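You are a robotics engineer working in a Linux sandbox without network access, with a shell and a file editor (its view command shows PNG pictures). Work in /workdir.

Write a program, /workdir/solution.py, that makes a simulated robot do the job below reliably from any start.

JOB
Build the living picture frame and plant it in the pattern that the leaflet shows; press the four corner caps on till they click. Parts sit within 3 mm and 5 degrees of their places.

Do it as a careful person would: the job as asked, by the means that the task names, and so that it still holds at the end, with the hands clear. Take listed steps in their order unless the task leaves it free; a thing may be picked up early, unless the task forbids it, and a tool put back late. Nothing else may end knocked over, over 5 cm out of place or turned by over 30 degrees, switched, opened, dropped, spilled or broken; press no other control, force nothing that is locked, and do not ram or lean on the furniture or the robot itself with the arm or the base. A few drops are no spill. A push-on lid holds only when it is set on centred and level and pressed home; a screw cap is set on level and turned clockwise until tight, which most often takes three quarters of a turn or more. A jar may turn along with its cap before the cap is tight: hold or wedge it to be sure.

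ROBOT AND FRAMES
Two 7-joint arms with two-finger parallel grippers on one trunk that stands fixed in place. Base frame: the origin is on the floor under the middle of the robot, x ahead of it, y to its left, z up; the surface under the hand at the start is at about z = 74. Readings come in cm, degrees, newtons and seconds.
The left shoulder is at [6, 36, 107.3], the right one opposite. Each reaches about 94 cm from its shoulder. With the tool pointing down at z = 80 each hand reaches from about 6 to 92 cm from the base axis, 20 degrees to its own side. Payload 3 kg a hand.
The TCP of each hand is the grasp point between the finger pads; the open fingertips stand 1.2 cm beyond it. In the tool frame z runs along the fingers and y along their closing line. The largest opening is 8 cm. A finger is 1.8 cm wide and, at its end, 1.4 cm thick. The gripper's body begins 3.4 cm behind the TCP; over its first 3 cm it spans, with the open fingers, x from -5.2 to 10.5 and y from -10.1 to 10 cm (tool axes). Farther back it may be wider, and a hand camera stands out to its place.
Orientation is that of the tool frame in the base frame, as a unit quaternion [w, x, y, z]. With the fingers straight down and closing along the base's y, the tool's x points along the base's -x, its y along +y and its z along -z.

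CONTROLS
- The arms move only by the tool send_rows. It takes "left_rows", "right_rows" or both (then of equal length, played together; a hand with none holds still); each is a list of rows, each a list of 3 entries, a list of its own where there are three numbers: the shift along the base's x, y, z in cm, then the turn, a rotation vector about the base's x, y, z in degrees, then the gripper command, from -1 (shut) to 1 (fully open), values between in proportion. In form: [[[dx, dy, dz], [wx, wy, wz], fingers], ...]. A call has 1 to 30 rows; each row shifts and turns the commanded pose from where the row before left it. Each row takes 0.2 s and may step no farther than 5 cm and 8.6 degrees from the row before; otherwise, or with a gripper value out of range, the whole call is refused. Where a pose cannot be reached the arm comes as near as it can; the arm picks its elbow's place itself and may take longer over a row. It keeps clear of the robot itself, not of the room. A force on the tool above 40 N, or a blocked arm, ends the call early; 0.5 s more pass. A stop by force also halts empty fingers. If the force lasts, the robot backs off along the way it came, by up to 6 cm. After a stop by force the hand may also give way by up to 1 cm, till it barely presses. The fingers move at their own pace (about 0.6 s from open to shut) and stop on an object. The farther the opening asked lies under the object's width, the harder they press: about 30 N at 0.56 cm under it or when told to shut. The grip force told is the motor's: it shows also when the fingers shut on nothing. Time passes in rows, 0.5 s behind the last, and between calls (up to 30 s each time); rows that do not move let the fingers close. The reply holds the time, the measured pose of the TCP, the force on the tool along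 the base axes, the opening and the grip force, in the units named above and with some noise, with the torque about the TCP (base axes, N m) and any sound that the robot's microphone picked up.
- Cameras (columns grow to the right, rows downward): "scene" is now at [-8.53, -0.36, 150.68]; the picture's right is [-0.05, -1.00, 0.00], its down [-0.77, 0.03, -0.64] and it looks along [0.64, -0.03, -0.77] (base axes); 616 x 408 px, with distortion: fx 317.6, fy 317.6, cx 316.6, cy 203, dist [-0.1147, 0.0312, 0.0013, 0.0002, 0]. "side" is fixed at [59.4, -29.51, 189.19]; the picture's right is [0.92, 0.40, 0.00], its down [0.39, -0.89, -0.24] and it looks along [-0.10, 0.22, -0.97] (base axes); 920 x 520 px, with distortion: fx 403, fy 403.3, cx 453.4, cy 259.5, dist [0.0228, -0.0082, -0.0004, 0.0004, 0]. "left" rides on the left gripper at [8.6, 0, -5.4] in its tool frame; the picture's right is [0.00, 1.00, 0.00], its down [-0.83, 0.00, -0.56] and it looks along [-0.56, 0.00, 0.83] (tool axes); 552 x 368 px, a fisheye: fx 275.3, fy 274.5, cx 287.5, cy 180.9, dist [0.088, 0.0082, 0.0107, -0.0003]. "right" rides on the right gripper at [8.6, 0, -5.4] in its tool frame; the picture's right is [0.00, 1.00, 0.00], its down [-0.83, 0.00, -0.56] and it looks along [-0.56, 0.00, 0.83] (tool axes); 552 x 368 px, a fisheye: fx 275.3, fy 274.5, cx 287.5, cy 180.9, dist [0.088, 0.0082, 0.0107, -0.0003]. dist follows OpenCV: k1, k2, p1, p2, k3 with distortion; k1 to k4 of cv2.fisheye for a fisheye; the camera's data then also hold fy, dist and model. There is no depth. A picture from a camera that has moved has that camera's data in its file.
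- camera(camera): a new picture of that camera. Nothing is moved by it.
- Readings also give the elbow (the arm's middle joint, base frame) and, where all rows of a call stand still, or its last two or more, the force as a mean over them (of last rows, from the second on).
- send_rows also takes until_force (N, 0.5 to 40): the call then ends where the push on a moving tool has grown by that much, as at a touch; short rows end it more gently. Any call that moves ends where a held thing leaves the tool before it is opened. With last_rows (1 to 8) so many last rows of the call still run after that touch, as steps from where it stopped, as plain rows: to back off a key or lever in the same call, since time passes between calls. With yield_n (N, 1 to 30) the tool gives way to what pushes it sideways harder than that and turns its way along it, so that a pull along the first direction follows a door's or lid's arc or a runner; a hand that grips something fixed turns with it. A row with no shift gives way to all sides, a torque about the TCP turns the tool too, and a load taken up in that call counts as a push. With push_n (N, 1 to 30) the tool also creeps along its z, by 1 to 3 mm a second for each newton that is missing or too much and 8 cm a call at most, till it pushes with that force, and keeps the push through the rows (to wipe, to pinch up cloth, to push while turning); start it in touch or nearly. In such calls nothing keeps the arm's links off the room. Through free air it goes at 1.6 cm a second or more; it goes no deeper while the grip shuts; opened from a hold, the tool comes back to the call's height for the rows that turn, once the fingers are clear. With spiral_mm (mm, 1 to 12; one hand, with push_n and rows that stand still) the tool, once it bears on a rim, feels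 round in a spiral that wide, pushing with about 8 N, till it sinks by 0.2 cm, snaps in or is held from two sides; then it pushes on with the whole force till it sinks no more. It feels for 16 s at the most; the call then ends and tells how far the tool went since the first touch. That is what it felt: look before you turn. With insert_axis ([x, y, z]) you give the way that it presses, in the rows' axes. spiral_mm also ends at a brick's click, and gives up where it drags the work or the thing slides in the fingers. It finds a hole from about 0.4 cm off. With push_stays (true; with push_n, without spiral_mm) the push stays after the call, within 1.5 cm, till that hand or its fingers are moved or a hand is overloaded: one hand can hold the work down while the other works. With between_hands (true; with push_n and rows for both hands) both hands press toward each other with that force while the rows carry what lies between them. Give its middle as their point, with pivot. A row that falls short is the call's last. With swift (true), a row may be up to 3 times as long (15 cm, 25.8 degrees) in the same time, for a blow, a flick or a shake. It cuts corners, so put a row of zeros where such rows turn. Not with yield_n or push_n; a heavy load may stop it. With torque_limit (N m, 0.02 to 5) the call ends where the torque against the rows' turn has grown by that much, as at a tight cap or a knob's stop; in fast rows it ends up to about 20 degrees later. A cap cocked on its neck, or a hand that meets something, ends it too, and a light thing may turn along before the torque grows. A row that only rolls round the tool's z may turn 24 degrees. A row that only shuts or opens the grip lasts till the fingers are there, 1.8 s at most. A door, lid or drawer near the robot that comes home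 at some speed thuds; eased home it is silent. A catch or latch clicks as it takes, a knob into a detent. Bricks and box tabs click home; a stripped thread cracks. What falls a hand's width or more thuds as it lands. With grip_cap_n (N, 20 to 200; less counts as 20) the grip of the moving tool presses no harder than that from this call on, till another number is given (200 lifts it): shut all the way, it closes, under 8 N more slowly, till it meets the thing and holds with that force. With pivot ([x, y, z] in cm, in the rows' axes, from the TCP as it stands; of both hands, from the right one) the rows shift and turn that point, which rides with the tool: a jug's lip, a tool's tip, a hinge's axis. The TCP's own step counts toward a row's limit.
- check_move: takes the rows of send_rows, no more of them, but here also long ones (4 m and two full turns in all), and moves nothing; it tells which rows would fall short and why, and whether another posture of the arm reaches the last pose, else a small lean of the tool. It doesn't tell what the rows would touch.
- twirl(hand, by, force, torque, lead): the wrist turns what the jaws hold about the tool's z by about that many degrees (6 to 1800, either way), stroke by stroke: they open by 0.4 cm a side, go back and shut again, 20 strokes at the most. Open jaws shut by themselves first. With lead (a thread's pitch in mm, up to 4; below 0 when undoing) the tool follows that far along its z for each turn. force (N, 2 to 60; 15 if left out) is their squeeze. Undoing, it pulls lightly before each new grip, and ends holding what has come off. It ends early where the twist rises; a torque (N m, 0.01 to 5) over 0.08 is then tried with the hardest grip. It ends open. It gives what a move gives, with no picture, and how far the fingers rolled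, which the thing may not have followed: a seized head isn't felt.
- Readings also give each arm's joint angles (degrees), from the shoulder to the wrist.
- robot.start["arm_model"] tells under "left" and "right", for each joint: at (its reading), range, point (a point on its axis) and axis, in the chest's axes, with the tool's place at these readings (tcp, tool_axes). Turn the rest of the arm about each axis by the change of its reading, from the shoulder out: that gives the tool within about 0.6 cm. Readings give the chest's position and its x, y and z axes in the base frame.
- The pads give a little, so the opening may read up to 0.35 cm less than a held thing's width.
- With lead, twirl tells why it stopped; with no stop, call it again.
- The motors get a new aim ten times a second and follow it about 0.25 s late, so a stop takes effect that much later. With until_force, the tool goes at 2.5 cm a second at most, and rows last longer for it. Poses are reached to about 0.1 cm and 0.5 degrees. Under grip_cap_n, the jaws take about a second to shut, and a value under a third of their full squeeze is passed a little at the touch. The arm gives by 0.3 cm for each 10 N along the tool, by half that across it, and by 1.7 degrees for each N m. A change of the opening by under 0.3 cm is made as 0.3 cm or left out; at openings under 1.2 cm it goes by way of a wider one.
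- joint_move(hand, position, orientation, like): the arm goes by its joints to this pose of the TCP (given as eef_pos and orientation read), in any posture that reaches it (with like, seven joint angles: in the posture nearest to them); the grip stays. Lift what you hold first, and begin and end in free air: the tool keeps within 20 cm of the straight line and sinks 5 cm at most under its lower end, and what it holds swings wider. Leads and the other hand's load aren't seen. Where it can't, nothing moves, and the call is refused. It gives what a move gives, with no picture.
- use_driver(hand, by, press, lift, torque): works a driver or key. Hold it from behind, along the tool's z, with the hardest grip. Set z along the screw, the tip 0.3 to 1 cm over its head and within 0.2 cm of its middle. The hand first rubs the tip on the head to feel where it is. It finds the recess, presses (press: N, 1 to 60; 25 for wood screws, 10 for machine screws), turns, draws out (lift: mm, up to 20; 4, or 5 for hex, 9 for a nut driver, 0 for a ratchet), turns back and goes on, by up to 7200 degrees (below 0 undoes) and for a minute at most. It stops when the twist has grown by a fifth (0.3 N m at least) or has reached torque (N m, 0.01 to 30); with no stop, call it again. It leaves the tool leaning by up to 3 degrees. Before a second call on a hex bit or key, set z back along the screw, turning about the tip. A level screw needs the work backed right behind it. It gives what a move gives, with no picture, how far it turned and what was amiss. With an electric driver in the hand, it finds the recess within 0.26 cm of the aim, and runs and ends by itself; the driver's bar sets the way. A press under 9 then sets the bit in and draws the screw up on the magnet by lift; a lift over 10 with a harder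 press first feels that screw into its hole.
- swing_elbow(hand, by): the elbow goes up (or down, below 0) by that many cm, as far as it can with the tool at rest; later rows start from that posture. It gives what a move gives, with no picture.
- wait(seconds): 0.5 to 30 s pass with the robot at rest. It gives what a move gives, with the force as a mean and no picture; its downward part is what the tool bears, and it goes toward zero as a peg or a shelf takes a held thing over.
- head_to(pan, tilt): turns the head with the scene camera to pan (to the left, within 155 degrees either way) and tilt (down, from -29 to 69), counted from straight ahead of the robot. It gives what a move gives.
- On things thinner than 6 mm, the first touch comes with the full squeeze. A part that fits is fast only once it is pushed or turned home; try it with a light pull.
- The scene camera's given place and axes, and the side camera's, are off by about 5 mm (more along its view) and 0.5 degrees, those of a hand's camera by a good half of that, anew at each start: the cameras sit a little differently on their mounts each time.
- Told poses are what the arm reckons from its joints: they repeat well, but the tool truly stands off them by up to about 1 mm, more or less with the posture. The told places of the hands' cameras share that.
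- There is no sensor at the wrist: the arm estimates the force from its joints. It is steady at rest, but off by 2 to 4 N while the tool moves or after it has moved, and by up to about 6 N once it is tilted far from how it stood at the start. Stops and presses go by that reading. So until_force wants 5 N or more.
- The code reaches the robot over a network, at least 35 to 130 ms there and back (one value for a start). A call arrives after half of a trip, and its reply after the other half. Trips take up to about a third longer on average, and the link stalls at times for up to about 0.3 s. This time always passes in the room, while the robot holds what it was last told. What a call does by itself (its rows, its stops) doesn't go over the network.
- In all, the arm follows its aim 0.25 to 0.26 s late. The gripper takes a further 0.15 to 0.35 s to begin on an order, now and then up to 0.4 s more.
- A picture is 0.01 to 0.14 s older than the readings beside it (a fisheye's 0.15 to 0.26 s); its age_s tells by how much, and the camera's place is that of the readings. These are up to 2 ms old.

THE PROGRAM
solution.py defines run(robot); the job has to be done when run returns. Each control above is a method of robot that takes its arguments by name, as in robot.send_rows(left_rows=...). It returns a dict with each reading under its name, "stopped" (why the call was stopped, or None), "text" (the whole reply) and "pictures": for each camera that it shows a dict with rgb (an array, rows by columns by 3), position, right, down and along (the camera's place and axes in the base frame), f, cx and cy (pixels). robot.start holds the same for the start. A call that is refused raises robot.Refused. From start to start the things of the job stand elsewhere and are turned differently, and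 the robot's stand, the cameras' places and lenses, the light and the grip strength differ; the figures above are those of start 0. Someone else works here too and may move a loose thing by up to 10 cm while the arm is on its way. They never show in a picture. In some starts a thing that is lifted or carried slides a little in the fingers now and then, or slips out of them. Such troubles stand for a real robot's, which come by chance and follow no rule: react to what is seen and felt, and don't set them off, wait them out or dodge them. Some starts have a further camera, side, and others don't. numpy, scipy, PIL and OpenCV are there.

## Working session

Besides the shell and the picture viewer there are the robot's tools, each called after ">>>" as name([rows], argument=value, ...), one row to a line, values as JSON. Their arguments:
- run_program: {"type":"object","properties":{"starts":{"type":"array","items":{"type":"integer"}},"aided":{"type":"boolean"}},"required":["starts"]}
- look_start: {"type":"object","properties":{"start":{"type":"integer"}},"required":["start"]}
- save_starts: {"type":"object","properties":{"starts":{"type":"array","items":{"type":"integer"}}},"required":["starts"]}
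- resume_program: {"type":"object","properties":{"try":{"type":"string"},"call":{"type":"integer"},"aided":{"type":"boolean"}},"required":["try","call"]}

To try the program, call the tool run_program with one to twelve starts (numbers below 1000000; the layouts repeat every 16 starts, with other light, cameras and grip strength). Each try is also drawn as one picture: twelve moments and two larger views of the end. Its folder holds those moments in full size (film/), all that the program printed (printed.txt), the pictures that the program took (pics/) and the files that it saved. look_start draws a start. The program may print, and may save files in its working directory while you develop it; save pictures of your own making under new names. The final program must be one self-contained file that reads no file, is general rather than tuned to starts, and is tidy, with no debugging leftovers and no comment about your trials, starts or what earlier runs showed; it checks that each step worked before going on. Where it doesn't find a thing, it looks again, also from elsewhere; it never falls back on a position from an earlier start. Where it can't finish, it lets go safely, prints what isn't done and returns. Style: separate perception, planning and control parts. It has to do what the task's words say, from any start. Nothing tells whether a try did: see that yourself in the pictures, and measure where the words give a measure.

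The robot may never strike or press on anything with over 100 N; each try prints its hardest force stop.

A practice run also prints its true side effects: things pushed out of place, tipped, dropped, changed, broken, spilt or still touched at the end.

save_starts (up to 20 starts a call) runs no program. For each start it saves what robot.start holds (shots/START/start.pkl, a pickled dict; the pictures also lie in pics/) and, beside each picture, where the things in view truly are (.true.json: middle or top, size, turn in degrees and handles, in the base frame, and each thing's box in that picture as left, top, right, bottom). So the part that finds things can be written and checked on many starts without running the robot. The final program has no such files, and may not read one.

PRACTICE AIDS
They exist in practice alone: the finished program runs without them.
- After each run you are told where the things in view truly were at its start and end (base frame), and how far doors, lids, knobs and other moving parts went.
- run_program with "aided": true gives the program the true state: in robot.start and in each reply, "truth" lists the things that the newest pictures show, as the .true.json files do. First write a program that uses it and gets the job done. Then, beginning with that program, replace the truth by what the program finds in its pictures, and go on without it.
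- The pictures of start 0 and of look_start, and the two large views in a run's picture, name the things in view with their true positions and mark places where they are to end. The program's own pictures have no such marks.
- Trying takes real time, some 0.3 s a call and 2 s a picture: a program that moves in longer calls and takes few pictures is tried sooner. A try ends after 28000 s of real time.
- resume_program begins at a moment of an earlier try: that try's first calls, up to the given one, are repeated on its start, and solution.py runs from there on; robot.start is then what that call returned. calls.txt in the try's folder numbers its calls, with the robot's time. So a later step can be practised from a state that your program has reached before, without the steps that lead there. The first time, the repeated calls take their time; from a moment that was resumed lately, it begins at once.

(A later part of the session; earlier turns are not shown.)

```bash
cd /workdir; cat src/75_skills.py
```

```text
# ======================================================================
# Control: what the two hands can do
# ======================================================================

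NUDGES = np.array([(0, 0, 0), (0, 0, 0), (0.07, 0.07, 0), (-0.07, -0.07, 0)])   # the aims tried for a tight fit
# The last steps down to a slot: their heights, and the share of the arm's error that each takes out.
APPROACH = ((1.5, 1), (1.1, 1), (0.7, 1 / 2), (0.35, 1 / 3))
DIP_AND_SHOVE = ((-0.15, 2.4, 1.6), (-0.15, 1.95, 1.6), (0.2, 1.98, 1.6), (0.2, 1.6, 0))   # shift, height and tip
RETAKES = 3


class Hands:
    """Moves both arms about the scene: to look, to pick parts up and to put them in."""

    def __init__(self, arms, scene):
        self.arms, self.scene, self.bench = arms, scene, scene.bench

    def other(self, arm):
        return self.arms[arm is self.arms[0]]

    def nearest(self, point):
        return min(self.arms, key=lambda arm: np.linalg.norm(arm.reach.shoulder - point))

    def board_for(self, arm):
        return shift(arm.bias) @ self.bench.board

    def follow_board(self, arm, view, unsure):
        """Corrects the board's pose from a close picture; tells whether the board is still about there."""
        board = self.scene.board_in([view], self.board_for(arm), unsure.grown(0.6))
        if board is not None:
            self.scene.move_board(shift(-arm.bias) @ board)
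        return board is not None

    def surroundings(self, arm):
        other = self.other(arm)
        return self.scene.obstacles(arm.load) + self.bench.clutter + other.body.moved(other.pose)

    def route(self, arm, goal):
        return find_route(arm.reach, arm.pose, goal, arm.body, self.surroundings(arm), self.bench.site[0, 3] - 10)

    def travel(self, arm, goal, opening=None):
        if opening is not None:
            arm.opening = opening
        if (path := self.route(arm, goal)) is None:
            raise Mishap(f"there is no free way for the {arm.name} hand")
        if arm.winding > 22:
            arm.raise_elbow()
        arm.follow(path)

    def unwind(self, arm):
        """If an empty arm has wound its shoulder round, takes its hand into free air and straightens the arm there."""
        if arm.winding > 22:
            arm.raise_elbow()
        if arm.winding > 45 and not arm.load:
            free = shift(52, self.bench.site[1, 3] + 24 * arm.reach.side, self.bench.level + 25) @ POINTING_DOWN
            with suppress(Mishap):
                self.travel(arm, free)
            if arm.winding > 45 and arm.pose[2, 3] > self.bench.level + 17:
                arm.unwind(free)

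    def park(self, arm):
        home = shift(50, self.bench.site[1, 3] + 42 * arm.reach.side, self.bench.level + 22) @ POINTING_DOWN
        if distance(arm.pose, home) > 2:
            self.unwind(arm)
            self.travel(arm, home)

    def make_ready(self, arm):
        self.park(self.other(arm))
        self.unwind(arm)

    def look_at(self, arm, target, span, yaw, pitch):
        """A picture of the target from about this distance and direction, as a list that is empty without one."""
        self.make_ready(arm)
        arm.opening = 8.0
        pose = vantage(arm.reach, target, span, yaw, pitch, self.surroundings(arm))
        if pose is None or (path := self.route(arm, pose)) is None:
            return []
        arm.follow(path)
        return [arm.look()]

    def look_around(self, arm, target, span, start=0):
        """Pictures of the target from four sides."""
        side = arm.reach.side
        directions = ((0, 25), (side * 75, 5), (0, -15), (side * -70, 5))
        return [view for yaw, pitch in directions for view in self.look_at(arm, target, span, yaw + start, pitch)]

    def touch_board(self, arm, board):
        """The height of the board's top, felt with the shut fingers."""
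        contact = raised(board @ shift(-3.5, 0, 0) @ POINTING_DOWN, FINGERTIP)
        self.travel(arm, raised(contact, 8), 0.0)
        arm.go(raised(contact, 1.5))
        touched = arm.feel(raised(contact, -1.2), stride=0.2)
        level = arm.pose[2, 3] - FINGERTIP
        arm.go(raised(contact, 8))
        return level if touched and abs(level - board[2, 3]) < 1.0 else None

    def back_off(self, arm, height=HOVER):
        """Takes the hand up, or back along its fingers if they are open and lean far."""
        tilted = not arm.load and angle_between(arm.pose[:3, 2], -Z) > 35
        arm.go(drawn_back(arm.pose, height) if tilted else raised(arm.pose, height), 1.6)

    # ---------------------------------------------------------------- taking a part

    def pick(self, leg, part, wary=True):
        arm, scene = leg.arm, self.scene
        self.travel(arm, drawn_back(leg.tool_at(part)), leg.opening)
        view, expected = arm.look(), part.pose
        if not scene.track(part, view):
            raise Mishap(f"the {part.kind.name} is no longer where it was", part.place, part)
        if wary and scene.stranger_near(part.place, view):
            raise Stranger(f"something new lies by the {part.kind.name}", part.place)
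        tool, part.portrait = leg.tool_at(part), (view, part.pose)
        free = hand_boxes(leg.opening).clearance(scene.obstacles(part), tool[None])[0] > 0
        if not free or distance(expected, part.pose) > 0.5 or part.lean_to(expected) > 12:
            raise Mishap(f"the {part.kind.name} lies otherwise than planned for")
        self.grasp(leg, part)
        self.lift_out(arm)
        self.lift_clear(arm)

    def grasp(self, leg, part):
        arm, tool = leg.arm, leg.tool_at(part)
        arm.go(drawn_back(tool, HOVER - 0.8))
        if arm.feel(drawn_back(tool, 0.6), stride=0.5) or arm.feel(tool) and distance(arm.pose, tool) > 0.25:
            raise Mishap(f"the fingers met something on their way to the {part.kind.name}", part.place)
        arm.take_hold(part, leg.grips)

    def lift_out(self, arm):
        """Lifts the held part a little. If it is stuck in the frame and takes that along, it is put back and let go."""
        part, start = arm.load, arm.pose
        arm.go(raised(start, 1.8), 0.6)
        in_frame = part.kind.is_slat and self.bench.ground(part.place) == self.bench.level
        if in_frame and not self.follow_board(arm, arm.look(), part.boxes):
            arm.feel(start)
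            arm.let_go(release_opening(part.kind, arm.width))
            raise Mishap(f"the {part.kind.name} is stuck in the frame", part.place, part)

    def lift_clear(self, arm):
        high = carrying_pose(arm, arm.pose, self.bench.level)
        if (high - arm.pose)[2, 3] > 0.5:
            arm.go(high, 2.0)

    def check_load(self, arm):
        """Takes a picture and reads from it how the part sits in the fingers."""
        view, part, before = arm.look(), arm.load, arm.grasp
        self.scene.track_held(part, view, self.scene.blockers(part), arm.holds_plug_true(view))
        arm.grasp = inverse(part.pose) @ view.tool
        if np.linalg.norm(rotation_vector(inverse(before) @ arm.grasp)) > 35:
            raise Mishap(f"the {part.kind.name} has swung round in the fingers")
        return view

    def hand_over(self, first, second, part):
        giver, taker = first.arm, second.arm
        self.travel(giver, first.goal @ giver.grasp)
        self.check_load(giver)
        self.travel(taker, drawn_back(second.tool_at(part)), second.opening)
        if not self.scene.track(part, taker.look(), hand_boxes(giver.width).moved(giver.pose)):
            raise Mishap(f"the {taker.name} hand cannot see the {part.kind.name} that it is to take")
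        self.grasp(second, part)
        giver.let_go(first.opening)
        giver.go(drawn_back(giver.pose), 1.6)
        self.park(giver)

    # ---------------------------------------------------------------- putting a part down

    def hover_over(self, arm, goal):
        """Brings the load over its goal, and sees on the way how it sits in the fingers; gives the last picture."""
        high = carrying_pose(arm, goal @ arm.grasp, self.bench.level)
        if arm.load.kind.is_slat:
            showing = showing_pose(arm, high, self.scene.things(arm.load))
            self.travel(arm, high if self.route(arm, showing) is None else showing)
            self.check_load(arm)
            lowest = arm.load.kind.solid.moved(goal).corners()[..., 2].min()
            high = raised(goal @ arm.grasp, self.bench.level + CARRY_LEVEL - lowest)
        self.travel(arm, high)
        return self.check_load(arm)

    def set_down(self, arm, goal):
        self.hover_over(arm, goal)
        arm.go(raised(goal @ arm.grasp, 2.5), 2.0)
        self.leave(arm, goal)

    def leave(self, arm, goal):
        """Lowers the load until it rests on something, and lets go of it. A slat may hang less low than thought."""
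        tool = goal @ arm.grasp
        room = tool[2, 3] - self.bench.ground(goal[:3, 3]) - 2.7 if arm.load.kind.is_slat else 0.0
        if arm.feel(raised(tool, -max(room, 0.4))):
            arm.go(raised(arm.pose, 0.3))
        arm.let_go(release_opening(arm.load.kind, arm.width))
        self.back_off(arm)

    def lay_down(self, arm):
        """Leaves the load on a free spot that the hand can get to, or else where it is."""
        self.park(self.other(arm))
        for goal in lay_down_goals(self.scene, arm):
            if self.route(arm, carrying_pose(arm, goal @ arm.grasp, self.bench.level)) is not None:
                return self.set_down(arm, goal)
        self.leave(arm, grounded(self.bench, arm.load.kind, arm.load.pose))

    def line_up(self, arm, slot, goal):
        """Brings the held part just over its slot. Takes the goal in the board's frame and gives it in the arm's."""
        if not self.follow_board(arm, self.hover_over(arm, self.board_for(arm) @ goal), arm.load.boxes):
            raise Mishap("the board is not where it was", self.bench.board[:3, 3])
        entry = slot.kind.entry + (slot.pose - goal)[2, 3]
        goal = self.board_for(arm) @ goal
        for height, gain in APPROACH:
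            aim = raised(goal @ arm.grasp, entry + height)
            if arm.feel(part_way(raised(arm.pose, (aim - arm.pose)[2, 3]), aim, gain), stride=0.5):
                raise Mishap(f"something is in the way of the {slot}", goal[:3, 3])
        return goal

    def put_in(self, arm, slot, goal):
        part, width, slot.tried = arm.load, arm.held_width, True
        seat_it = {LONG_SIDE: self.seat_side, SHORT_SIDE: self.seat_side, CAP: self.seat_cap, PLUG: self.lower_plug,
                   LONG_DIVIDER: self.seat_divider, SHORT_DIVIDER: self.seat_divider}[slot.kind]
        for nudge in NUDGES:
            aim = self.line_up(arm, slot, shift(nudge - PLAY * slot.outwards) @ goal)
            arm.heard = ""
            if seat_it(arm, slot, aim):
                break
            self.lift_out(arm)
            arm.go(raised(arm.pose, max(slot.kind.entry + 1 - arm.rise_over(aim), 0.3)), 0.6)
            self.lift_clear(arm)
        else:
            raise Mishap(f"the {slot} does not go in", aim[:3, 3])
        if slot.kind is CAP and "snap" in arm.heard:
            self.scene.seat(slot, part)
            slot.home = True
        arm.let_go(release_opening(slot.kind, width + 0.05))
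        arm.settle()
        self.back_off(arm)
        if not slot.done:
            view = self.check_seat(arm, slot, part)
            seat = self.board_for(arm) @ make_pose(goal[:3, :3], slot.pose[:3, 3])
            slot.home = slot.kind is PLUG and np.less(landing_error(part, view, seat), LANDING_LIMITS).all()

    def hangs_level(self, arm):
        """Whether a picture shows the held slat level; one that is caught by one end tips in the fingers."""
        seen = Part(arm.load.kind, arm.load.pose)
        self.scene.track_held(seen, arm.look(), self.scene.blockers(arm.load))
        return abs(seen.pose[2, 0]) * 2 * seen.kind.half[0] < 0.6

    def lower_into(self, arm, goal, height=-0.5, drift=np.zeros(3)):
        """Lowers the held part to this height over its goal; tells whether it came to bear on a rim before."""
        caught = arm.feel(shift(drift + Z * (height - arm.rise_over(goal))) @ arm.pose)
        return caught and 0.3 < arm.rise_over(goal) < arm.load.kind.entry + 0.3 and "snap" not in arm.heard

    def seat_side(self, arm, slot, goal):
        """Threads a side on its pins and slides it down them. Once it is on, it is not pulled back: it might jam."""
        kind, outwards = slot.kind, self.bench.board[:3, :3] @ slot.outwards
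        if self.lower_into(arm, goal, kind.entry - 0.3 - 0.04 * kind.half[0]) and self.hangs_level(arm):
            arm.feel_for_way()
        depth = kind.entry - arm.rise_over(goal)
        if depth < 0.25 or depth < 1.2 and not self.hangs_level(arm):
            return False
        arm.send([(*(PLAY + 0.06) * outwards, 0, 0, 0)])
        caught = self.lower_into(arm, goal, drift=0.08 * outwards)
        for end in (1, -1) if kind is SHORT_SIDE else ():
            caught = caught and self.work_past_laps(arm, goal, end)
        if caught and self.hangs_level(arm):
            arm.feel_for_way()
        arm.go(raised(arm.pose, 0.15))
        return True

    def work_past_laps(self, arm, goal, end):
        """For a short side that rests on a long one: dips this end in first, and with it shoves that side outwards.

        Tells whether it is still caught.
        """
        seat = make_pose(goal[:3, :3], raised(arm.load.pose, -arm.rise_over(goal))[:3, 3])
        for along, height, tip in DIP_AND_SHOVE:
            arm.feel(seat @ shift(end * along, 0, height) @ turn(Y, end * tip) @ arm.grasp)
        return self.lower_into(arm, goal, drift=-0.1 * end * goal[:3, 0])

    def seat_divider(self, arm, slot, goal):
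        """Lowers a divider between the sides, and lets it feel its way into the groove or the notch down there."""
        if self.lower_into(arm, goal) and arm.rise_over(goal) < (0.7 if slot.kind is LONG_DIVIDER else 1.9):
            arm.feel_for_way()
        seated = arm.rise_over(goal) < 0.25
        if seated:
            arm.go(raised(arm.pose, 0.15))
        return seated

    def seat_cap(self, arm, slot, goal):
        if self.lower_into(arm, goal):
            arm.feel_for_way()
        on_pin = arm.rise_over(goal) < 0.45 or "snap" in arm.heard
        if on_pin:
            arm.bear_down(FIRM)
        return on_pin

    def lower_plug(self, arm, slot, goal):
        """Lowers a plug into the mouth of its cell. One that is not let go level lands off the middle."""
        if slot.retakes < RETAKES and not arm.holds_plug_true(arm.look()):
            slot.retakes += 1
            raise Mishap(f"the {slot} may hang askew and has to be taken anew")
        if arm.feel(raised(arm.pose, -arm.rise_over(goal))):
            arm.go(raised(arm.pose, 0.3))
        return arm.rise_over(goal) < 0.7

    def check_seat(self, arm, slot, part):
        """Looks whether a part sits in its slot, from other sides too if there is doubt; gives the first picture."""
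        views = [arm.look()]
        self.follow_board(arm, views[0], slot.kind.solid.moved(self.bench.board @ slot.pose))
        board = self.board_for(arm)
        for turned in (None, 60, -60):
            if turned:
                views += self.look_at(arm, raised(board @ slot.pose, 2)[:3, 3], 19, turned, 15)
            if self.scene.examine(slot, part, views, board):
                self.scene.seat(slot, part)
                return views[0]
        raise Mishap(f"the {slot} does not sit in its place", part.place, part)

    def press(self, plan):
        """Sets the shut fingertips on a part and presses it down; tells whether they met it."""
        arm, tool, kind = plan.arm, plan.tool, plan.part.kind
        self.make_ready(arm)
        self.travel(arm, raised(tool, 4), 0.0)
        arm.heard = ""
        touched = arm.feel(raised(tool, -plan.depth - 0.8))
        if touched and kind.is_slat and (arm.pose - tool)[2, 3] + plan.depth > 0.3:
            arm.feel_for_way()
        if touched and kind is CAP:
            arm.bear_down(FIRM)
        arm.go(raised(tool, HOVER), 1.6)
        return touched
```

```bash
cd /workdir; cat src/80_job.py; dev/tr.sh 043_start182 155 330 170
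```

```text
# ======================================================================
# The job
# ======================================================================

TRIES_PER_SLOT = 24
# Where each hand looks on its own side of the board: x, y outwards, the yaw outwards and the pitch.
SURVEY = ((-13, 25, 0, 20), (-12, 43, 40, 15), (3, 43, -30, 15), (21, 42, 0, 5), (20, 30, -25, 0), (4, 26, 45, 10))


class Unfinished(Exception):
    """The job cannot be taken any further."""


def find_board(robot):
    """The board's rough pose, from the head's camera; the head turns while it is not in sight."""
    picture = robot.start["pictures"]["scene"]
    for pan, tilt in ((0, 45), (15, 55), (-15, 55), (0, 35), (None, None)):
        if (board := spot_board(View(picture, Eye()))) is not None:
            return board
        if pan is not None:
            robot.head_to(pan=pan, tilt=tilt)
            picture = robot.camera(camera="scene")["pictures"]["scene"]
    raise Unfinished("the base board is not to be seen")


class Job:
    def __init__(self, robot):
        self.arms = [Arm(robot, "left"), Arm(robot, "right")]
        self.bench = Bench(find_board(robot))
        self.scene = Scene(self.bench)
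        self.hands = Hands(self.arms, self.scene)
        self.doubts = []        # places that need a new look

    # ---------------------------------------------------------------- getting to know the place

    def measure_board(self, arm):
        """Finds the board exactly with this hand, by sight and by touch; gives its pose and the pictures."""
        views = []
        for start in (0, 25, -25):
            views += self.hands.look_around(arm, self.bench.board[:3, 3], 25, start)
            if views and (board := calibrate_on_board(self.bench.board, views)) is not None:
                self.bench.site = self.bench.board = board
                if (level := self.hands.touch_board(arm, board)) is not None:
                    board = calibrate_on_board(raised(board, level - board[2, 3]), views, level_known=True)
                    if board is not None:
                        self.bench.site = self.bench.board = board
                        return board, views
        raise Unfinished(f"the {arm.name} hand cannot make out the base board")

    def read_leaflet(self, arm):
        for x, y, z, span, yaw in ((17, -14, 4, 22, 0), (18, -12, 5, 27, 10), (22, 0, 11, 34, 0), (18, 12, 5, 26, 0)):
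            for view in self.hands.look_at(arm, carry(self.bench.site, np.array([x, y, z])), span, yaw, -10):
                if pattern := read_pattern(self.bench.leaflet, view):
                    return pattern
        raise Unfinished("the leaflet's pattern cannot be read")

    def survey_side(self, arm, turned=0):
        side = arm.reach.side
        return [view for x, y, yaw, pitch in SURVEY for view in self.hands.look_at(
            arm, carry(self.bench.site, np.array([x, side * y, 0])), 29, side * (yaw + turned), pitch)]

    def search_side(self, arm, views):
        corners = carry(self.bench.site, np.array([(-25, arm.reach.side * y, 0) for y in (-15, 59)]))[:, :2]
        self.scene.search(views, corners.min(0), corners.max(0) + (58, 0))

    def prepare(self):
        left, right = self.arms
        boards, views = {}, {}
        for arm in self.arms:
            boards[arm], views[arm] = self.measure_board(arm)
            views[arm] += self.survey_side(arm)
        left.bias = (boards[left] - boards[right])[:3, 3]
        self.scene.adopt(self.read_leaflet(right))
        self.bench.mat = measure_mat(self.bench.site, views[left] + views[right])
        for arm in (right, left):
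            self.search_side(arm, views[arm])
        self.search_everywhere(30)
        for part in self.scene.parts:
            if part.kind in (LONG_DIVIDER, SHORT_DIVIDER) and part.tilt < 10:
                self.bench.add_stand(part)

    def search_near(self, place, turned=0):
        """Looks again at the parts round a place, and for missing ones there."""
        target = np.r_[place[:2], self.bench.level]
        arm = self.hands.nearest(target)
        views = self.hands.look_around(arm, target, 26, turned)
        if len(views) > 1:
            if distance(shift(target), self.bench.board) < 16:
                board = self.scene.board_among(views, self.hands.board_for(arm))
                self.scene.move_board(self.bench.board if board is None else shift(-arm.bias) @ board)
            self.scene.search(views, target[:2] - 19, target[:2] + 19)

    def search_everywhere(self, turned):
        """Looks over the whole bench as long as a part is missing."""
        for arm in self.arms if self.scene.missing(PLUG) else self.arms[::-1]:
            if any(map(self.scene.missing, KINDS)):
                views = self.survey_side(arm, turned) + self.hands.look_around(arm, self.bench.board[:3, 3], 28, turned)
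                self.search_side(arm, views)

    # ---------------------------------------------------------------- building

    def transfer(self, plan, wary):
        hands, first, last = self.hands, plan.legs[0], plan.legs[-1]
        first_tool, goal_on_board = first.tool_at(plan.part), inverse(self.bench.board) @ last.goal
        hands.make_ready(first.arm)
        try:
            hands.pick(first, plan.part, wary)
        except Mishap:
            first.arm.reach.setbacks.append(first_tool)
            raise
        if len(plan.legs) > 1:
            hands.hand_over(*plan.legs, plan.part)
        if plan.slot:
            hands.put_in(last.arm, plan.slot, goal_on_board)
        else:
            hands.set_down(last.arm, last.goal)
            self.doubt(plan.part.place, plan.part)

    def press(self, plan):
        plan.slot.fixes += 1
        if self.hands.press(plan) and plan.slot.part:
            plan.slot.home = True
        else:
            self.doubt(plan.part.place, plan.part)

    def doubt(self, place, part=None):
        """Notes a place for a new look, and that a part's pose is no longer known."""
        self.scene.forget(part)
        if place is not None and all(np.linalg.norm((place - other)[:2]) > 5 for other in self.doubts):
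            self.doubts.append(place)

    def free_hand(self, arm):
        """Takes a hand up out of the way, and lays down what it still holds."""
        if not arm.load and arm.opening < min(arm.width + 0.3, 8.0):
            arm.set_opening(min(arm.width + 0.9, 8.0))
        low = self.bench.level + CARRY_LEVEL - arm.body.moved(arm.pose).corners()[..., 2].min()
        if low > 1:
            self.hands.back_off(arm, low)
        if part := arm.load:
            self.hands.lift_clear(arm)
            self.hands.lay_down(arm)
            self.doubt(part.place, part)

    def take_stock(self, turned):
        """Frees the hands and clears up what is in doubt."""
        for arm in sorted(self.arms, key=lambda arm: bool(arm.load)):
            self.free_hand(arm)
        if self.doubts:
            while self.doubts:
                self.search_near(self.doubts.pop(), turned)
            self.search_everywhere(turned)

    def plan_replanting(self):
        """A move that lifts out a plug which may be off the middle of its cell. One that cannot be got at stays."""
        for slot in self.scene.open_slots:
            if slot.kind is PLUG and slot.part:
                slot.fixes += 1
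                if slot.fixes <= FIXES_PER_SLOT and (plan := plan_shift(self.scene, self.arms, slot.part)):
                    return plan
                slot.home = True
        return None

    def advance(self):
        """Works on until what is left to do changes, getting over mishaps on the way."""
        slots, wary = self.scene.open_slots, True
        for attempt in range(TRIES_PER_SLOT):
            turned = (0, 20, -20, 35)[attempt // 2 % 4]
            try:
                if attempt:
                    self.take_stock(turned)
                if self.scene.open_slots == slots:
                    plan = self.plan_replanting() or plan_next(self.scene, self.arms)
                    if isinstance(plan, Transfer):
                        self.transfer(plan, wary)
                    elif plan:
                        self.press(plan)
                    else:
                        self.doubt_parts_for(slots)
            except Mishap as mishap:
                print(f"Mishap: {mishap}.")
                self.doubt(mishap.place, mishap.lost)
                wary = wary and not isinstance(mishap, Stranger)
            else:
                if self.scene.open_slots != slots:
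                    return
        raise Unfinished(f"no way was found to put in the {slots[0]}")

    def doubt_parts_for(self, slots):
        """With no plan for these slots, their parts may lie otherwise than thought."""
        self.doubt(self.bench.board[:3, 3])
        for part in self.scene.loose:
            if any(slot.takes(part) for slot in slots):
                self.doubt(part.place, part)

    def build(self):
        for _ in range(2 * len(self.scene.slots)):
            if self.scene.open_slots:
                self.advance()
        if self.scene.open_slots:
            raise Unfinished("parts keep coming out of their places")

    def withdraw(self):
        for arm, step in itertools.product(self.arms * 2, (self.free_hand, self.hands.park)):
            try:
                step(arm)
            except Mishap as mishap:
                print(f"Mishap: {mishap}.")


def run(robot):
    job = None
    try:
        job = Job(robot)
        job.prepare()
        job.build()
        print("The frame is built and planted.")
    except (Unfinished, Mishap, robot.Refused) as reason:
        undone = [str(slot) for slot in job.scene.slots if not slot.done] if job else []
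        print(f"Stopped, because {reason}. Not in place: {'; '.join(undone) or 'any of the parts'}.")
    if job:
        job.withdraw()
[156 p34] held [ 0.02 0 -0.01 -0.03 0.52 0.02] sup 0.92
[156 p34] board [ 0.09 0.06 -0.14] 0.83 [0.23 0.28 0.01]
[160 p34] lined [ 0.02 -0.01] [-0.05 0.43 0.16]
[161 p34] rise 2.37 [-0.03 0.04] F [-1.1 2.4 2.3]
[163 p35] held [ 0 0 0 -0.02 -2.67 -0.13] sup 0.91
[165 p35] rise 1.37 [-0.03 0.16] F [-0.8 -0.5 -0.1]
[170 p35] rise 1.23 [-0.22 0.19] F [-1. -1.7 1.3]
[170 p35] WORK 1 True
[175 p35] rise 1.26 [0.01 0.17] F [-1.4 -0.9 1.4]
[175 p35] WORK -1 True
[177 p36] held [ 0 -0.01 -0.02 0.01 -4.21 -0.24] sup 0.93
[183 p37] board [ 0.07 0.02 -0.06] 0.88 [ 0.32 0.34 -0.13]
[183 p37] examine False 1 [0 0.07 1.35] [1.35 3.47]
[187 p38] examine False 2 [-0.1 0.04 1.02] [1.03 0.87]
[190 p39] examine False 3 [-0.08 0 1.08] [1.08 1.28]
[190 p39] Mishap: the short side at x 0.0, y 12.3 does not sit in its place.
[203 p43] board [ 0 -0.01 -0.01] 0.75 [ 0.4 0.36 -0.19]
[203 p43] among 4.9s [-0.03 0.12 -0.28]
[203 p43] examine True 3 [-0.06 0.01 0 ] [0.06 0.22]
[203 p43] examine True 4 [0.12 0.01 0.01] [0.12 0.13]
[203 p43] examine False 4 [-0.07 -0.05 1.12] [1.12 1.79]
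[203 p43] search 2.8s dropped [] new ['short side [67.6, 18.3, 79.7] t5'] missing [] MB 279
[203 p43] PLAN 0.0s short side [67.6, 18.3, 79.7] t5 -> short side at x 0.0, y 12.3 PRESS
[206 p43] spiral None ["left joints allow a turn about the tool's z of: [230.0, -140.0]", 'the left tool went since the first touch: [0.29, -0.32, 0.01]']
[222 p47] board [ 0 0 -0.] 0.77 [ 0.37 0.48 -0.48]
[222 p47] among 4.9s [ 0.21 -0.01 -0.72]
[222 p47] examine True 4 [-0.05 0.06 0.01] [0.08 0.12]
[222 p47] examine True 4 [0.09 0.01 0.01] [0.09 0.22]
[222 p47] examine False 4 [-0.08 0.03 1.36] [1.36 2.89]
[222 p47] search 7.1s dropped ['purple plug [74.3, 23.6, 76.4] t0'] new ['purple plug [74.4, 23.6, 76.4] t0', 'short side [67.9, 18.3, 79.7] t5'] missing [] MB 279
[222 p47] PLAN 0.0s short side [67.9, 18.3, 79.7] t5 -> short side at x 0.0, y 12.3 PRESS
[225 p47] spiral None ["left joints allow a turn about the tool's z of: [230.0, -140.0]", 'the left tool went since the first touch: [0.03, -0.43, -0.03]']
[240 p51] board [ 0 0 0.] 0.78 [ 0.58 0.47 -1.2 ]
[240 p51] among 3.4s [ 0.21 -0.01 -0.91]
[240 p51] examine True 4 [-0.06 0.07 0.02] [0.09 0.1 ]
[240 p51] examine True 4 [0.09 0.02 0.02] [0.09 0.27]
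[240 p51] examine False 4 [ 0.01 0.09 -0.01] [0.09 1.2 ]
[240 p51] search 5.2s dropped ['purple plug [74.4, 23.6, 76.4] t0'] new ['purple plug [74.4, 23.6, 76.4] t0', 'short side [68.3, 18.3, 79.6] t5'] missing [] MB 279
[240 p51] PLAN 0.0s short side [68.3, 18.3, 79.6] t5 -> short side at x 0.0, y 12.3 PRESS
[243 p51] spiral None ["left joints allow a turn about the tool's z of: [230.0, -140.0]", 'the left tool went since the first touch: [0.32, -0.06, 0.02]']
[258 p55] board [ 0 0 0.] 0.79 [ 0.79 0.45 -2.11]
[258 p55] among 3.3s [ 0.09 -0.05 -0.31]
[258 p55] examine True 4 [-0.06 0.05 0.02] [0.08 0.11]
[258 p55] examine True 4 [0.09 0.02 0.03] [0.1 0.16]
[258 p55] examine False 4 [-0.11 -0.07 1.2 ] [1.21 0.99]
[258 p55] search 1.7s dropped [] new ['short side [68.4, 18.3, 79.7] t5'] missing [] MB 279
[258 p55] PLAN 1.1s short side [68.4, 18.3, 79.7] t5 -> short side at x 0.0, y 12.3 l c0.1 o4.2 k0 g[-0.0, 0.0, 0.9] yaw -2>-2 tilt 5>0
[261 p56] track True [ 0 0.01 -0.02 -0.12 0 -0.07] sup 0.99
[266 p56] hold 1.98
[269 p57] board [-0.02 0 0.01] 0.86 [ 0.89 0.4 -2.43]
[273 p58] held [ 0.07 0.02 -0.01 0.07 0.08 0.26] sup 0.88
[276 p59] held [ 0.01 0.01 -0.01 0.04 -0.24 -0.03] sup 0.95
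[276 p59] board [-0.02 -0.02 -0.02] 0.95 [ 0.86 0.4 -2.42]
[280 p59] lined [0.01 0.01] [ 0.15 0.11 -0.03]
[281 p59] rise 2.87 [-0.01 0.04] F [-0.9 1.1 0.5]
[283 p60] held [ 0 0 -0.01 0.03 -0.29 -0.13] sup 0.95
[284 p60] spiral stopped in row 4 (left hand): it sank and bears again, or is held from two sides; 
[284 p60] !! [] stopped in row 4 (left hand): it sank and bears again, or is held from two sides; 
[286 p60] rise 0.09 [0 0.2] F [-0.5 0.4 1.8]
[292 p61] board [ 0.01 -0.01 -0.02] 0.95 [ 0.85 0.38 -2.43]
[292 p61] examine True 1 [0.06 0.12 0.01] [0.14 0.23]
[292 p61] PLAN 0.4s short side [85.9, -25.3, 76.9] t0 -> short side at x 0.0, y -12.3 r c3.6 o5.0 k8 g[-0.7, 0.0, 0.9] yaw 103>-2 tilt 8>0
[294 p61] elbow right 23.5 23.1
[295 p61] elbow right 23.1 23.1
[298 p62] track True [-0.05 -0.06 0 -0.2 -0.26 -0.04] sup 0.95
[303 p62] hold 1.98
[308 p63] held [ 0.03 0 -0.1 0.02 0.57 -0.09] sup 0.93
[311 p64] held [ 0 0 -0.04 0.02 -0.4 0.02] sup 0.95
[311 p64] board [-0.02 0 -0.01] 0.93 [ 0.85 0.36 -2.45]
[315 p64] lined [0 -0.07] [ 0.07 -0.28 -0.02]
[316 p64] rise 2.39 [0.03 0.07] F [0.2 2.4 2. ]
[318 p65] held [-0.01 -0.01 -0.02 0 -0.36 -0.04] sup 0.95
[320 p65] rise 1.98 [ 0.02 -0.03] F [-1.6 3.2 1.6]
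[325 p65] rise 0.05 [-0.14 -0.03] F [-0.1 -0.3 2.3]
[325 p65] WORK 1 False
```

```bash
cd /workdir; sed -n 330,520p src/60_plan.py; cat src/70_control.py
```

```text
    x0, x1, y0, y1 = np.add(bench.mat, (5, -5, 6, -6))
    spots = np.array([bench.site @ shift(x, y, kind.half[2] - BOARD_THICKNESS) @ turn(Z, yaw)
                      for x in np.arange(x0, x1, 2.0) for y in np.arange(y0, y1, 2.0)
                      for yaw in ((0, 90) if kind.is_slat else (0,))])
    x, y = (kind.half[0] + 1.5, 4.2) if kind.is_slat else (kind.half[0] + 2.5, kind.half[0] + 2.5)
    room = Boxes([shift(0, 0, 2.5)], [(x, y, 2.2 + kind.half[2])])
    ends = carry(inverse(bench.site) @ spots, np.array([X, -X]) * kind.half[0])[..., 0]
    spots = spots[(room.clearance(obstacles, spots, 0.5) > 0) & (ends.min(1) > bench.mat[0] + 1)]
    cramped = sum(room.grown((margin, margin, 0)).clearance(obstacles, spots, 0.5) < 0 for margin in (2, 4, 6, 8))
    local = carry(inverse(bench.site), spots[:, :3, 3])
    costs = np.hypot(local[:, 0] + 8, 0.5 * local[:, 1]) + 0.2 * np.abs(spots[:, 1, 3] - part.place[1])
    costs += cramped * (5.0 if kind is CAP else 1.0)
    chosen = []
    for spot in spots[np.argsort(costs)]:
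        if len(chosen) < 8 and all(distance(spot, other) > 6 for other in chosen):
            chosen.append(spot)
    return chosen


def resting_goals(bench, part, spot):
    """Ways to leave a part on a spot so that it ends upright, or at least nearer to that."""
    kind = part.kind
    if kind.is_slat:
        rolls = (90, -90) if part.tilt > 135 else (0,)
        attitudes = [(twin @ turn(X, roll), 0.0) for twin in kind.twins for roll in rolls]
    else:
        tilts = TO_ITS_SIDE if part.tilt > 135 else TO_ITS_FOOT if part.tilt > 30 else {0: 0.0}
        attitudes = [(turn(Z, yaw) @ turn(Y, side * tilt), cost)
                     for yaw in range(0, 360, 45) for tilt, cost in tilts.items() for side in (-1, 1)]
    return [(grounded(bench, kind, spot @ attitude), cost) for attitude, cost in attitudes]


def less_steep(part):
    """The part's pose; for a slat, tipped so far that it cannot be left standing on its end."""
    along = part.pose[:3, 0]
    slope = (90 - angle_between(along, Z)) * part.kind.is_slat
    return turned_in_place(part.pose, turn(np.cross(along, Z), np.clip(slope, -48, 48) - slope))


def shifting_goals(bench, part, spot):
    """Ways to leave a part on a spot with the same side up; flat if the hand can manage that."""
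    goals = []
    for pose, cost in ((laid_flat(bench, part.kind, part.pose), 0.0), (less_steep(part), 3.0)):
        turned = turned_in_place(make_pose(pose[:3, :3], spot[:3, 3]), turn(Z, np.arange(0, 360, 15)))
        goals += [(goal, cost) for goal in grounded(bench, part.kind, turned)
                  if not part.kind.is_slat or abs(unit(goal[:2, 0]) @ spot[:2, 0]) > 0.99]
    return goals


@dataclass(eq=False)
class Transfer:
    """How a part is to be moved: into a slot, or without one to a better place or attitude."""
    part: Part
    legs: list
    slot: Slot = None

    @property
    def cost(self):
        return np.mean([leg.cost for leg in self.legs])


@dataclass(eq=False)
class Press:
    """How a part that stands in the mouth of its slot is to be pushed home with the shut fingertips."""
    part: Part
    arm: "Arm"
    tool: np.ndarray
    depth: float
    slot: Slot


def plan_straight_in(scene, arms, pairs):
    for slot in dict.fromkeys(slot for slot, _ in pairs):
        goals, grips = slot_goals(slot, scene.bench.board), seating_grips(slot.kind)
        plans = [Transfer(part, [leg], slot) for own, part in pairs if own is slot and part.tilt < 45
                 and (leg := plan_direct(arms, part, goals, scene.obstacles(part), grips))]
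        if plans:
            return min(plans, key=lambda plan: plan.cost)
    return None


def plan_by_stages(scene, arms, slot, part):
    """The first move for a part that one hand cannot take into its slot in one go; or None."""
    bench = scene.bench
    meeting = (np.clip(bench.board[0, 3] - 8, 50, 57), 0.0, bench.level + 20)
    goals, obstacles = slot_goals(slot, bench.board), scene.obstacles(part)
    rolled = part.kind.is_slat and part.tilt > 45
    if rolled and (legs := plan_handover(arms, part, goals, obstacles, meeting)):
        return Transfer(part, legs, slot)
    spots = (spot for spot in free_spots(scene, part)
             if plan_direct(arms, Part(part.kind, spot), goals, obstacles, seating_grips(part.kind)))
    for spot in itertools.islice(spots, 3):
        resting = resting_goals(bench, part, spot)
        if rolled and (legs := plan_handover(arms, part, resting, obstacles, meeting)):
            return Transfer(part, legs)
        if not rolled and (leg := plan_direct(arms, part, resting, obstacles, grips_of(part.kind))):
            return Transfer(part, [leg])
    return None


def plan_shift(scene, arms, part):
    """A move that takes a part, as it lies, to a free spot; or None."""
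    grips = list(grips_of(part.kind))
    if part.kind is CAP and not scene.bench.on_mat(part.place):
        grips.append(shoulder_grips(scene.bench, part))
    if part.kind is PLUG:
        grips += [corner_grips(), crown_grips(part)]
    for spot in [spot for spot in free_spots(scene, part) if distance(spot, part.pose) > 3][:4]:
        goals = [(twin, cost) for goal, cost in shifting_goals(scene.bench, part, spot)
                 for twin in level_twins(part.kind, goal)]
        if leg := plan_direct(arms, part, goals, scene.obstacles(part), grips):
            return Transfer(part, [leg])
    return None


def plan_press(scene, arms, slot, part):
    """A push on the highest place of a part's top, if the part stands in the mouth of this slot; or None."""
    seat = scene.bench.board @ slot.pose
    offset, turned = (part.pose - seat)[:3, 3], slot.misfit(scene.bench.board, part.pose)[1]
    if np.linalg.norm(offset[:2]) > (1.2 if part.kind is PLUG else 0.5) or offset[2] > part.kind.entry - 0.5 \
            or turned > (30 if part.kind is CAP else 15) or slot.fixes >= FIXES_PER_SLOT:
        return None
    x, y, z = part.kind.half
    spots = rectangle(x - 0.4, y - 0.4, z) if part.kind is PLUG else rectangle(max(x - 2.5, 0), 0, z)
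    point = max(carry(part.pose, spots), key=lambda spot: spot[2])
    poses = np.array([drawn_back(shift(point) @ tool_attitude(yaw, pitch), FINGERTIP + 0.016 * abs(pitch))
                      for yaw in range(-90, 91, 15) for pitch in (0, -10, -20, -30)])
    gaps = hand_boxes(0.0).clearance(scene.obstacles(part), raised(poses, 0.4), 1.0)
    costs = np.array([arm.reach.strain(raised(poses, 4)) + arm.reach.strain(poses) for arm in arms])
    costs += np.where(gaps > LEAST_GAP, 1.0 - gaps, np.inf)
    arm, pose = np.unravel_index(costs.argmin(), costs.shape)
    return Press(part, arms[arm], poses[pose], point[2] - seat[2, 3] - z, slot) if np.isfinite(costs.min()) else None


def lies_in_the_way(scene, part):
    """Whether a loose part rests on the board, on the frame or on a part that is wanted now."""
    loose = scene.loose
    beneath = boxes_of(other for other in scene.parts if other is not part
                       and (other not in loose or any(slot.takes(other) for slot in scene.open_slots)))
    beneath += BOARD.solid.moved(scene.bench.board)
    over_board = scene.bench.ground(part.place) == scene.bench.level
    return over_board or part.kind.body.clearance(beneath, raised(part.pose, -0.8)[None])[0] < -0.4


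def is_free_for(scene, slot, part):
    """Whether the slot is empty, and no loose part but this one lies in it or over it."""
    others = boxes_of(other for other in scene.loose if other is not part)
    way_in = np.array([raised(scene.bench.board @ slot.pose, height) for height in (0, slot.kind.entry)])
    return not slot.part and slot.kind.body.clearance(others, way_in).min() > -1.0


def candidate_plans(scene, arms):
    """What could be done next, the most pressing first; None stands for what cannot be done."""
    for slot in scene.open_slots:
        parts = [slot.part] if slot.part else filter(slot.takes, scene.loose)
        yield from (plan_press(scene, arms, slot, part) for part in parts)
    in_the_way = sorted((part for part in scene.loose if lies_in_the_way(scene, part)), key=lambda part: -part.place[2])
    for parts in [[part] for part in in_the_way] + [scene.loose]:
        pairs = [(slot, part) for slot in scene.open_slots for part in parts
                 if slot.takes(part) and is_free_for(scene, slot, part)]
        yield plan_straight_in(scene, arms, pairs)
        first_slots = {part: slot for slot, part in reversed(pairs)}
        yield from (plan_by_stages(scene, arms, slot, part) for part, slot in first_slots.items())
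        yield from (plan_shift(scene, arms, part) for part in (parts if len(parts) == 1 else first_slots))


def plan_detour(scene, arms, plan):
    """A move to a free spot, if the part's way on from there is so much easier than this plan; or None."""
    part, pose = plan.part, plan.part.pose
    slot = plan.slot or next((slot for slot in scene.open_slots if slot.takes(part)), None)
    if not slot or plan.cost < DETOUR or not (detour := plan_shift(scene, arms, part)):
        return None
    part.pose = detour.legs[0].goal
    sequel = plan_straight_in(scene, arms, [(slot, part)]) or plan_by_stages(scene, arms, slot, part)
    part.pose = pose
    return detour if sequel and detour.cost + sequel.cost + 3 < plan.cost else None


def plan_next(scene, arms):
    """The most pressing thing that can be done, or None."""
    plan = next(filter(None, candidate_plans(scene, arms)), None)
    return isinstance(plan, Transfer) and plan_detour(scene, arms, plan) or plan


def lay_down_goals(scene, arm):
    """Where the hand could leave the part that it holds, the best first: on free spots, or else right under it."""
    part, hand = arm.load, hand_boxes(arm.width + 0.9)
    options = [goal for spot in free_spots(scene, part) for goal in shifting_goals(scene.bench, part, spot)]
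    goals, costs = map(np.array, zip(*options, (grounded(scene.bench, part.kind, part.pose), 20.0)))
    gaps = hand.clearance(scene.obstacles(part), goals @ arm.grasp, 0.5)
    return goals[np.argsort(costs + arm.reach.strain(goals @ arm.grasp) - 20 * gaps)[:12]]
# ======================================================================
# Control: one arm
# ======================================================================

STRIDE, SWIVEL = 3.2, 7.5   # the longest shift and turn of a row in free air
TOUCH, FIRM = 8.0, 25.0     # newtons
PRESS_STEP = 0.22
GENTLE_GRIP, FULL_GRIP = 20, 200
USUAL_POSTURE = [10, -5, 0, 135, 0, 55, 10]


class Mishap(Exception):
    """A step did not go as planned. It names the place that is worth a new look, and a part that got lost."""

    def __init__(self, message, place=None, lost=None):
        super().__init__(message)
        self.place, self.lost = place, lost


class Stranger(Mishap):
    """Something that is not on the list of parts lies where the hand is to go."""


def steps_between(poses):
    return np.c_[np.diff(poses[:, :3, 3], axis=0), rotation_vector(poses[1:] @ inverse(poses[:-1]))]


def pace_out(path, stride):
    """The shifts and turns of rows that follow the path, with a soft start and a soft end."""
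    steps = steps_between(path)
    effort = np.maximum(np.linalg.norm(steps[:, :3], axis=1) / stride, np.linalg.norm(steps[:, 3:], axis=1) / SWIVEL)
    spent = np.r_[0, np.cumsum(effort + 1e-9)]
    for count in itertools.count(1):
        speeds = np.minimum(0.4 * np.minimum(np.arange(count) + 1, np.arange(count, 0, -1)), 1)
        if speeds.sum() >= spent[-1]:
            break
    marks = np.interp(np.r_[0, np.cumsum(speeds)] * spent[-1] / speeds.sum(), spent, np.arange(len(path)))
    index = np.minimum(marks.astype(int), len(steps) - 1)
    rest = small_motion(steps[index] * (marks - index)[:, None])
    return steps_between(make_pose(rest[:, :3, :3] @ path[index, :3, :3], path[index, :3, 3] + rest[:, :3, 3]))


def part_way(start, end, share):
    step = inverse(start) @ end
    return start @ small_motion(share * np.r_[step[:3, 3], rotation_vector(step)])


def between_pads(kind, pose):
    """Where closing fingers leave a part that had this pose in the tool's frame: centred and square to them."""
    poses = pose @ kind.twins
    axes = np.concatenate([poses[:, :3, :3], -poses[:, :3, :3]]).transpose(0, 2, 1).reshape(-1, 3)
    pose = turned_in_place(pose, swing(axes[axes[:, 1].argmax()], Y))
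    return shift(0, -pose[1, 3], 0) @ pose


class Arm:
    """An arm with its gripper and its camera, and the part that it holds."""

    def __init__(self, robot, name):
        self.robot, self.name = robot, name
        self.reach = Reach(np.add(robot.start["arm_model"][name]["point"][1], robot.start["chest position"]))
        self.eye = Eye()
        self.bias = np.zeros(3)          # where this arm reckons the board to be, less where the scene has it
        self.load, self.grasp, self.held_width = None, np.eye(4), 0.0
        self.first_view = None           # of a plug that it has taken level
        self.heard = ""
        self.read(robot.start)
        self.opening = self.width

    @property
    def body(self):
        """The hand and its load, in the tool's frame."""
        load = self.load.kind.solid.moved(inverse(self.grasp)) if self.load else Boxes()
        return hand_boxes(max(self.width, self.opening)) + load

    def rise_over(self, goal):
        """How far the held part stands over this pose."""
        return (self.load.pose - goal)[2, 3]

    def read(self, reply):
        attitude = Rotation.from_quat(np.roll(reply[f"{self.name}_orientation"], -1)).as_matrix()
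        self.pose = make_pose(attitude, reply[f"{self.name}_eef_pos"])
        self.width, self.force = reply[f"{self.name}_grip_width"], np.array(reply[f"{self.name}_ft_force"])
        self.winding = abs(reply[f"{self.name}_joint angles"][2])
        self.stopped = reply.get("stopped") or ""
        self.heard += " ".join(line for line in reply.get("text", "").splitlines() if "heard" in line)
        if part := self.load:
            part.pose = self.pose @ inverse(self.grasp)
            if self.width < self.held_width - 0.5 or "left the tool" in self.stopped:
                self.load = None
                raise Mishap(f"the {part.kind.name} slipped out of the fingers", part.place, part)

    def send(self, steps, **options):
        grip = float(np.clip(self.opening / 4 - 1, -1, 1))
        rows = [[step[:3], step[3:], grip] for step in np.asarray(steps, float).tolist()]
        for first in range(0, len(rows), 30):
            self.read(self.robot.send_rows(**{f"{self.name}_rows": rows[first:first + 30]}, **options))
            if self.stopped:
                break

    def follow(self, path, stride=STRIDE):
        self.send(pace_out(path, stride))
        if not self.stopped and distance(self.pose, path[-1]) > 0.4:
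            self.send(pace_out(np.array([self.pose, path[-1]]), stride))
        if self.stopped or distance(self.pose, path[-1]) > 1.0:
            self.reach.setbacks.append(path[-1])
            raise Mishap(f"the {self.name} arm did not get through: {self.stopped or 'it fell short'}")

    def go(self, goal, stride=STRIDE):
        self.follow(np.array([self.pose, goal]), stride)

    def raise_elbow(self):
        with suppress(self.robot.Refused):
            self.read(self.robot.swing_elbow(hand=self.name, by=20))

    def unwind(self, goal):
        """Goes to the goal by the joints, into the arm's usual posture."""
        orientation = np.roll(Rotation.from_matrix(goal[:3, :3]).as_quat(), 1).tolist()
        with suppress(self.robot.Refused):
            self.read(self.robot.joint_move(hand=self.name, position=goal[:3, 3].tolist(), orientation=orientation,
                                            like=USUAL_POSTURE))

    def feel(self, goal, force=TOUCH, stride=0.3):
        """Moves towards the goal until something pushes back this hard; tells whether something did."""
        self.send(pace_out(np.array([self.pose, goal]), stride), until_force=force)
        return bool(self.stopped)

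    def feel_for_way(self):
        """Bears down lightly and feels round in a small spiral until what the hand holds sinks in."""
        self.send(np.zeros((4, 6)), push_n=10, spiral_mm=2.5, insert_axis=[0, 0, -1])

    def bear_down(self, force):
        """Presses down until something snaps home or this force is reached, and eases off again."""
        steps, self.stopped = 0, ""
        while "snap" not in self.heard and not self.stopped and steps < 12 and self.force[2] < force:
            self.send([(0, 0, -PRESS_STEP, 0, 0, 0)])
            steps += 1
        if steps > 1 and not self.stopped:
            self.send([(0, 0, (steps - 1) * PRESS_STEP, 0, 0, 0)])

    def settle(self):
        for _ in range(4):
            before = self.pose
            self.read(self.robot.wait(seconds=0.6))
            if distance(before, self.pose) < 0.05:
                break

    def look(self):
        self.settle()
        picture = self.robot.camera(camera=self.name)["pictures"][self.name]
        return View(picture, self.eye, self.pose[:3, 3], self.width)

    def set_opening(self, opening, **options):
        self.opening = opening
        self.send(np.zeros((1, 6)), **options)

    def take_hold(self, part, grips):
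        """Shuts the fingers on a part and checks its width."""
        self.set_opening(0.0, grip_cap_n=GENTLE_GRIP if part.kind is PLUG else FULL_GRIP)
        self.settle()
        if not -0.4 - grips.slack < self.width - grips.width < 0.3:
            raise Mishap(f"the fingers did not close on the {part.kind.name}", part.place, part)
        self.load, self.held_width = part, self.width
        held = inverse(self.pose) @ part.pose
        self.grasp = inverse(held if grips.slack else between_pads(part.kind, held))
        self.first_view = self.look() if part.kind is PLUG and part.tilt < 3 else None

    def holds_plug_true(self, view):
        """Whether the hand holds a plug that stood level when it was taken and has not moved in the fingers since."""
        return self.first_view is not None and speck_drift(self.load, self.first_view, view) < 2.2

    def let_go(self, opening):
        self.load = None
        self.set_opening(opening)
```

```bash
cd /workdir; grep -n FIXES_PER_SLOT src/*.py; grep -H 'PRESS' runs/0[2-4]*/trace.txt | grep -v plug | grep -v ' cap ' | sed 's/of the board//' | cut -c1-170 | tail -50
```

```text
src/60_plan.py:10:FIXES_PER_SLOT = 3
src/60_plan.py:450:            or turned > (30 if part.kind is CAP else 15) or slot.fixes >= FIXES_PER_SLOT:
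src/80_job.py:158:                if slot.fixes <= FIXES_PER_SLOT and (plan := plan_shift(self.scene, self.arms, slot.part)):
runs/042_start174/trace.txt:[249 p50 409s] PLAN 0.0s short side [66.9, -11.3, 79.5] t7 -> short side at x 0.0, y -12.3  PRESS
runs/042_start174/trace.txt:[266 p54 459s] PLAN 0.0s short side [67.4, -11.2, 79.7] t5 -> short side at x 0.0, y -12.3  PRESS
runs/042_start177/trace.txt:[192 p43 313s] PLAN 0.0s short side [57.0, 17.7, 79.6] t5 -> short side at x 0.0, y 12.3  PRESS
runs/042_start177/trace.txt:[209 p47 361s] PLAN 0.0s short side [57.4, 17.7, 79.7] t5 -> short side at x 0.0, y 12.3  PRESS
runs/042_start177/trace.txt:[228 p51 411s] PLAN 0.0s short side [57.7, 17.6, 79.7] t5 -> short side at x 0.0, y 12.3  PRESS
runs/042_start177/trace.txt:[435 p92 771s] PLAN 0.0s short side [56.2, -6.3, 79.6] t5 -> short side at x 0.0, y -12.3  PRESS
runs/042_start177/trace.txt:[456 p96 826s] PLAN 0.0s short side [56.3, -6.2, 79.7] t5 -> short side at x 0.0, y -12.3  PRESS
runs/042_start177/trace.txt:[475 p100 879s] PLAN 0.0s short side [56.3, -6.0, 79.7] t5 -> short side at x 0.0, y -12.3  PRESS
runs/043_start182/trace.txt:[203 p43 336s] PLAN 0.0s short side [67.6, 18.3, 79.7] t5 -> short side at x 0.0, y 12.3  PRESS
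runs/043_start182/trace.txt:[222 p47 387s] PLAN 0.0s short side [67.9, 18.3, 79.7] t5 -> short side at x 0.0, y 12.3  PRESS
runs/043_start182/trace.txt:[240 p51 440s] PLAN 0.0s short side [68.3, 18.3, 79.6] t5 -> short side at x 0.0, y 12.3  PRESS
```

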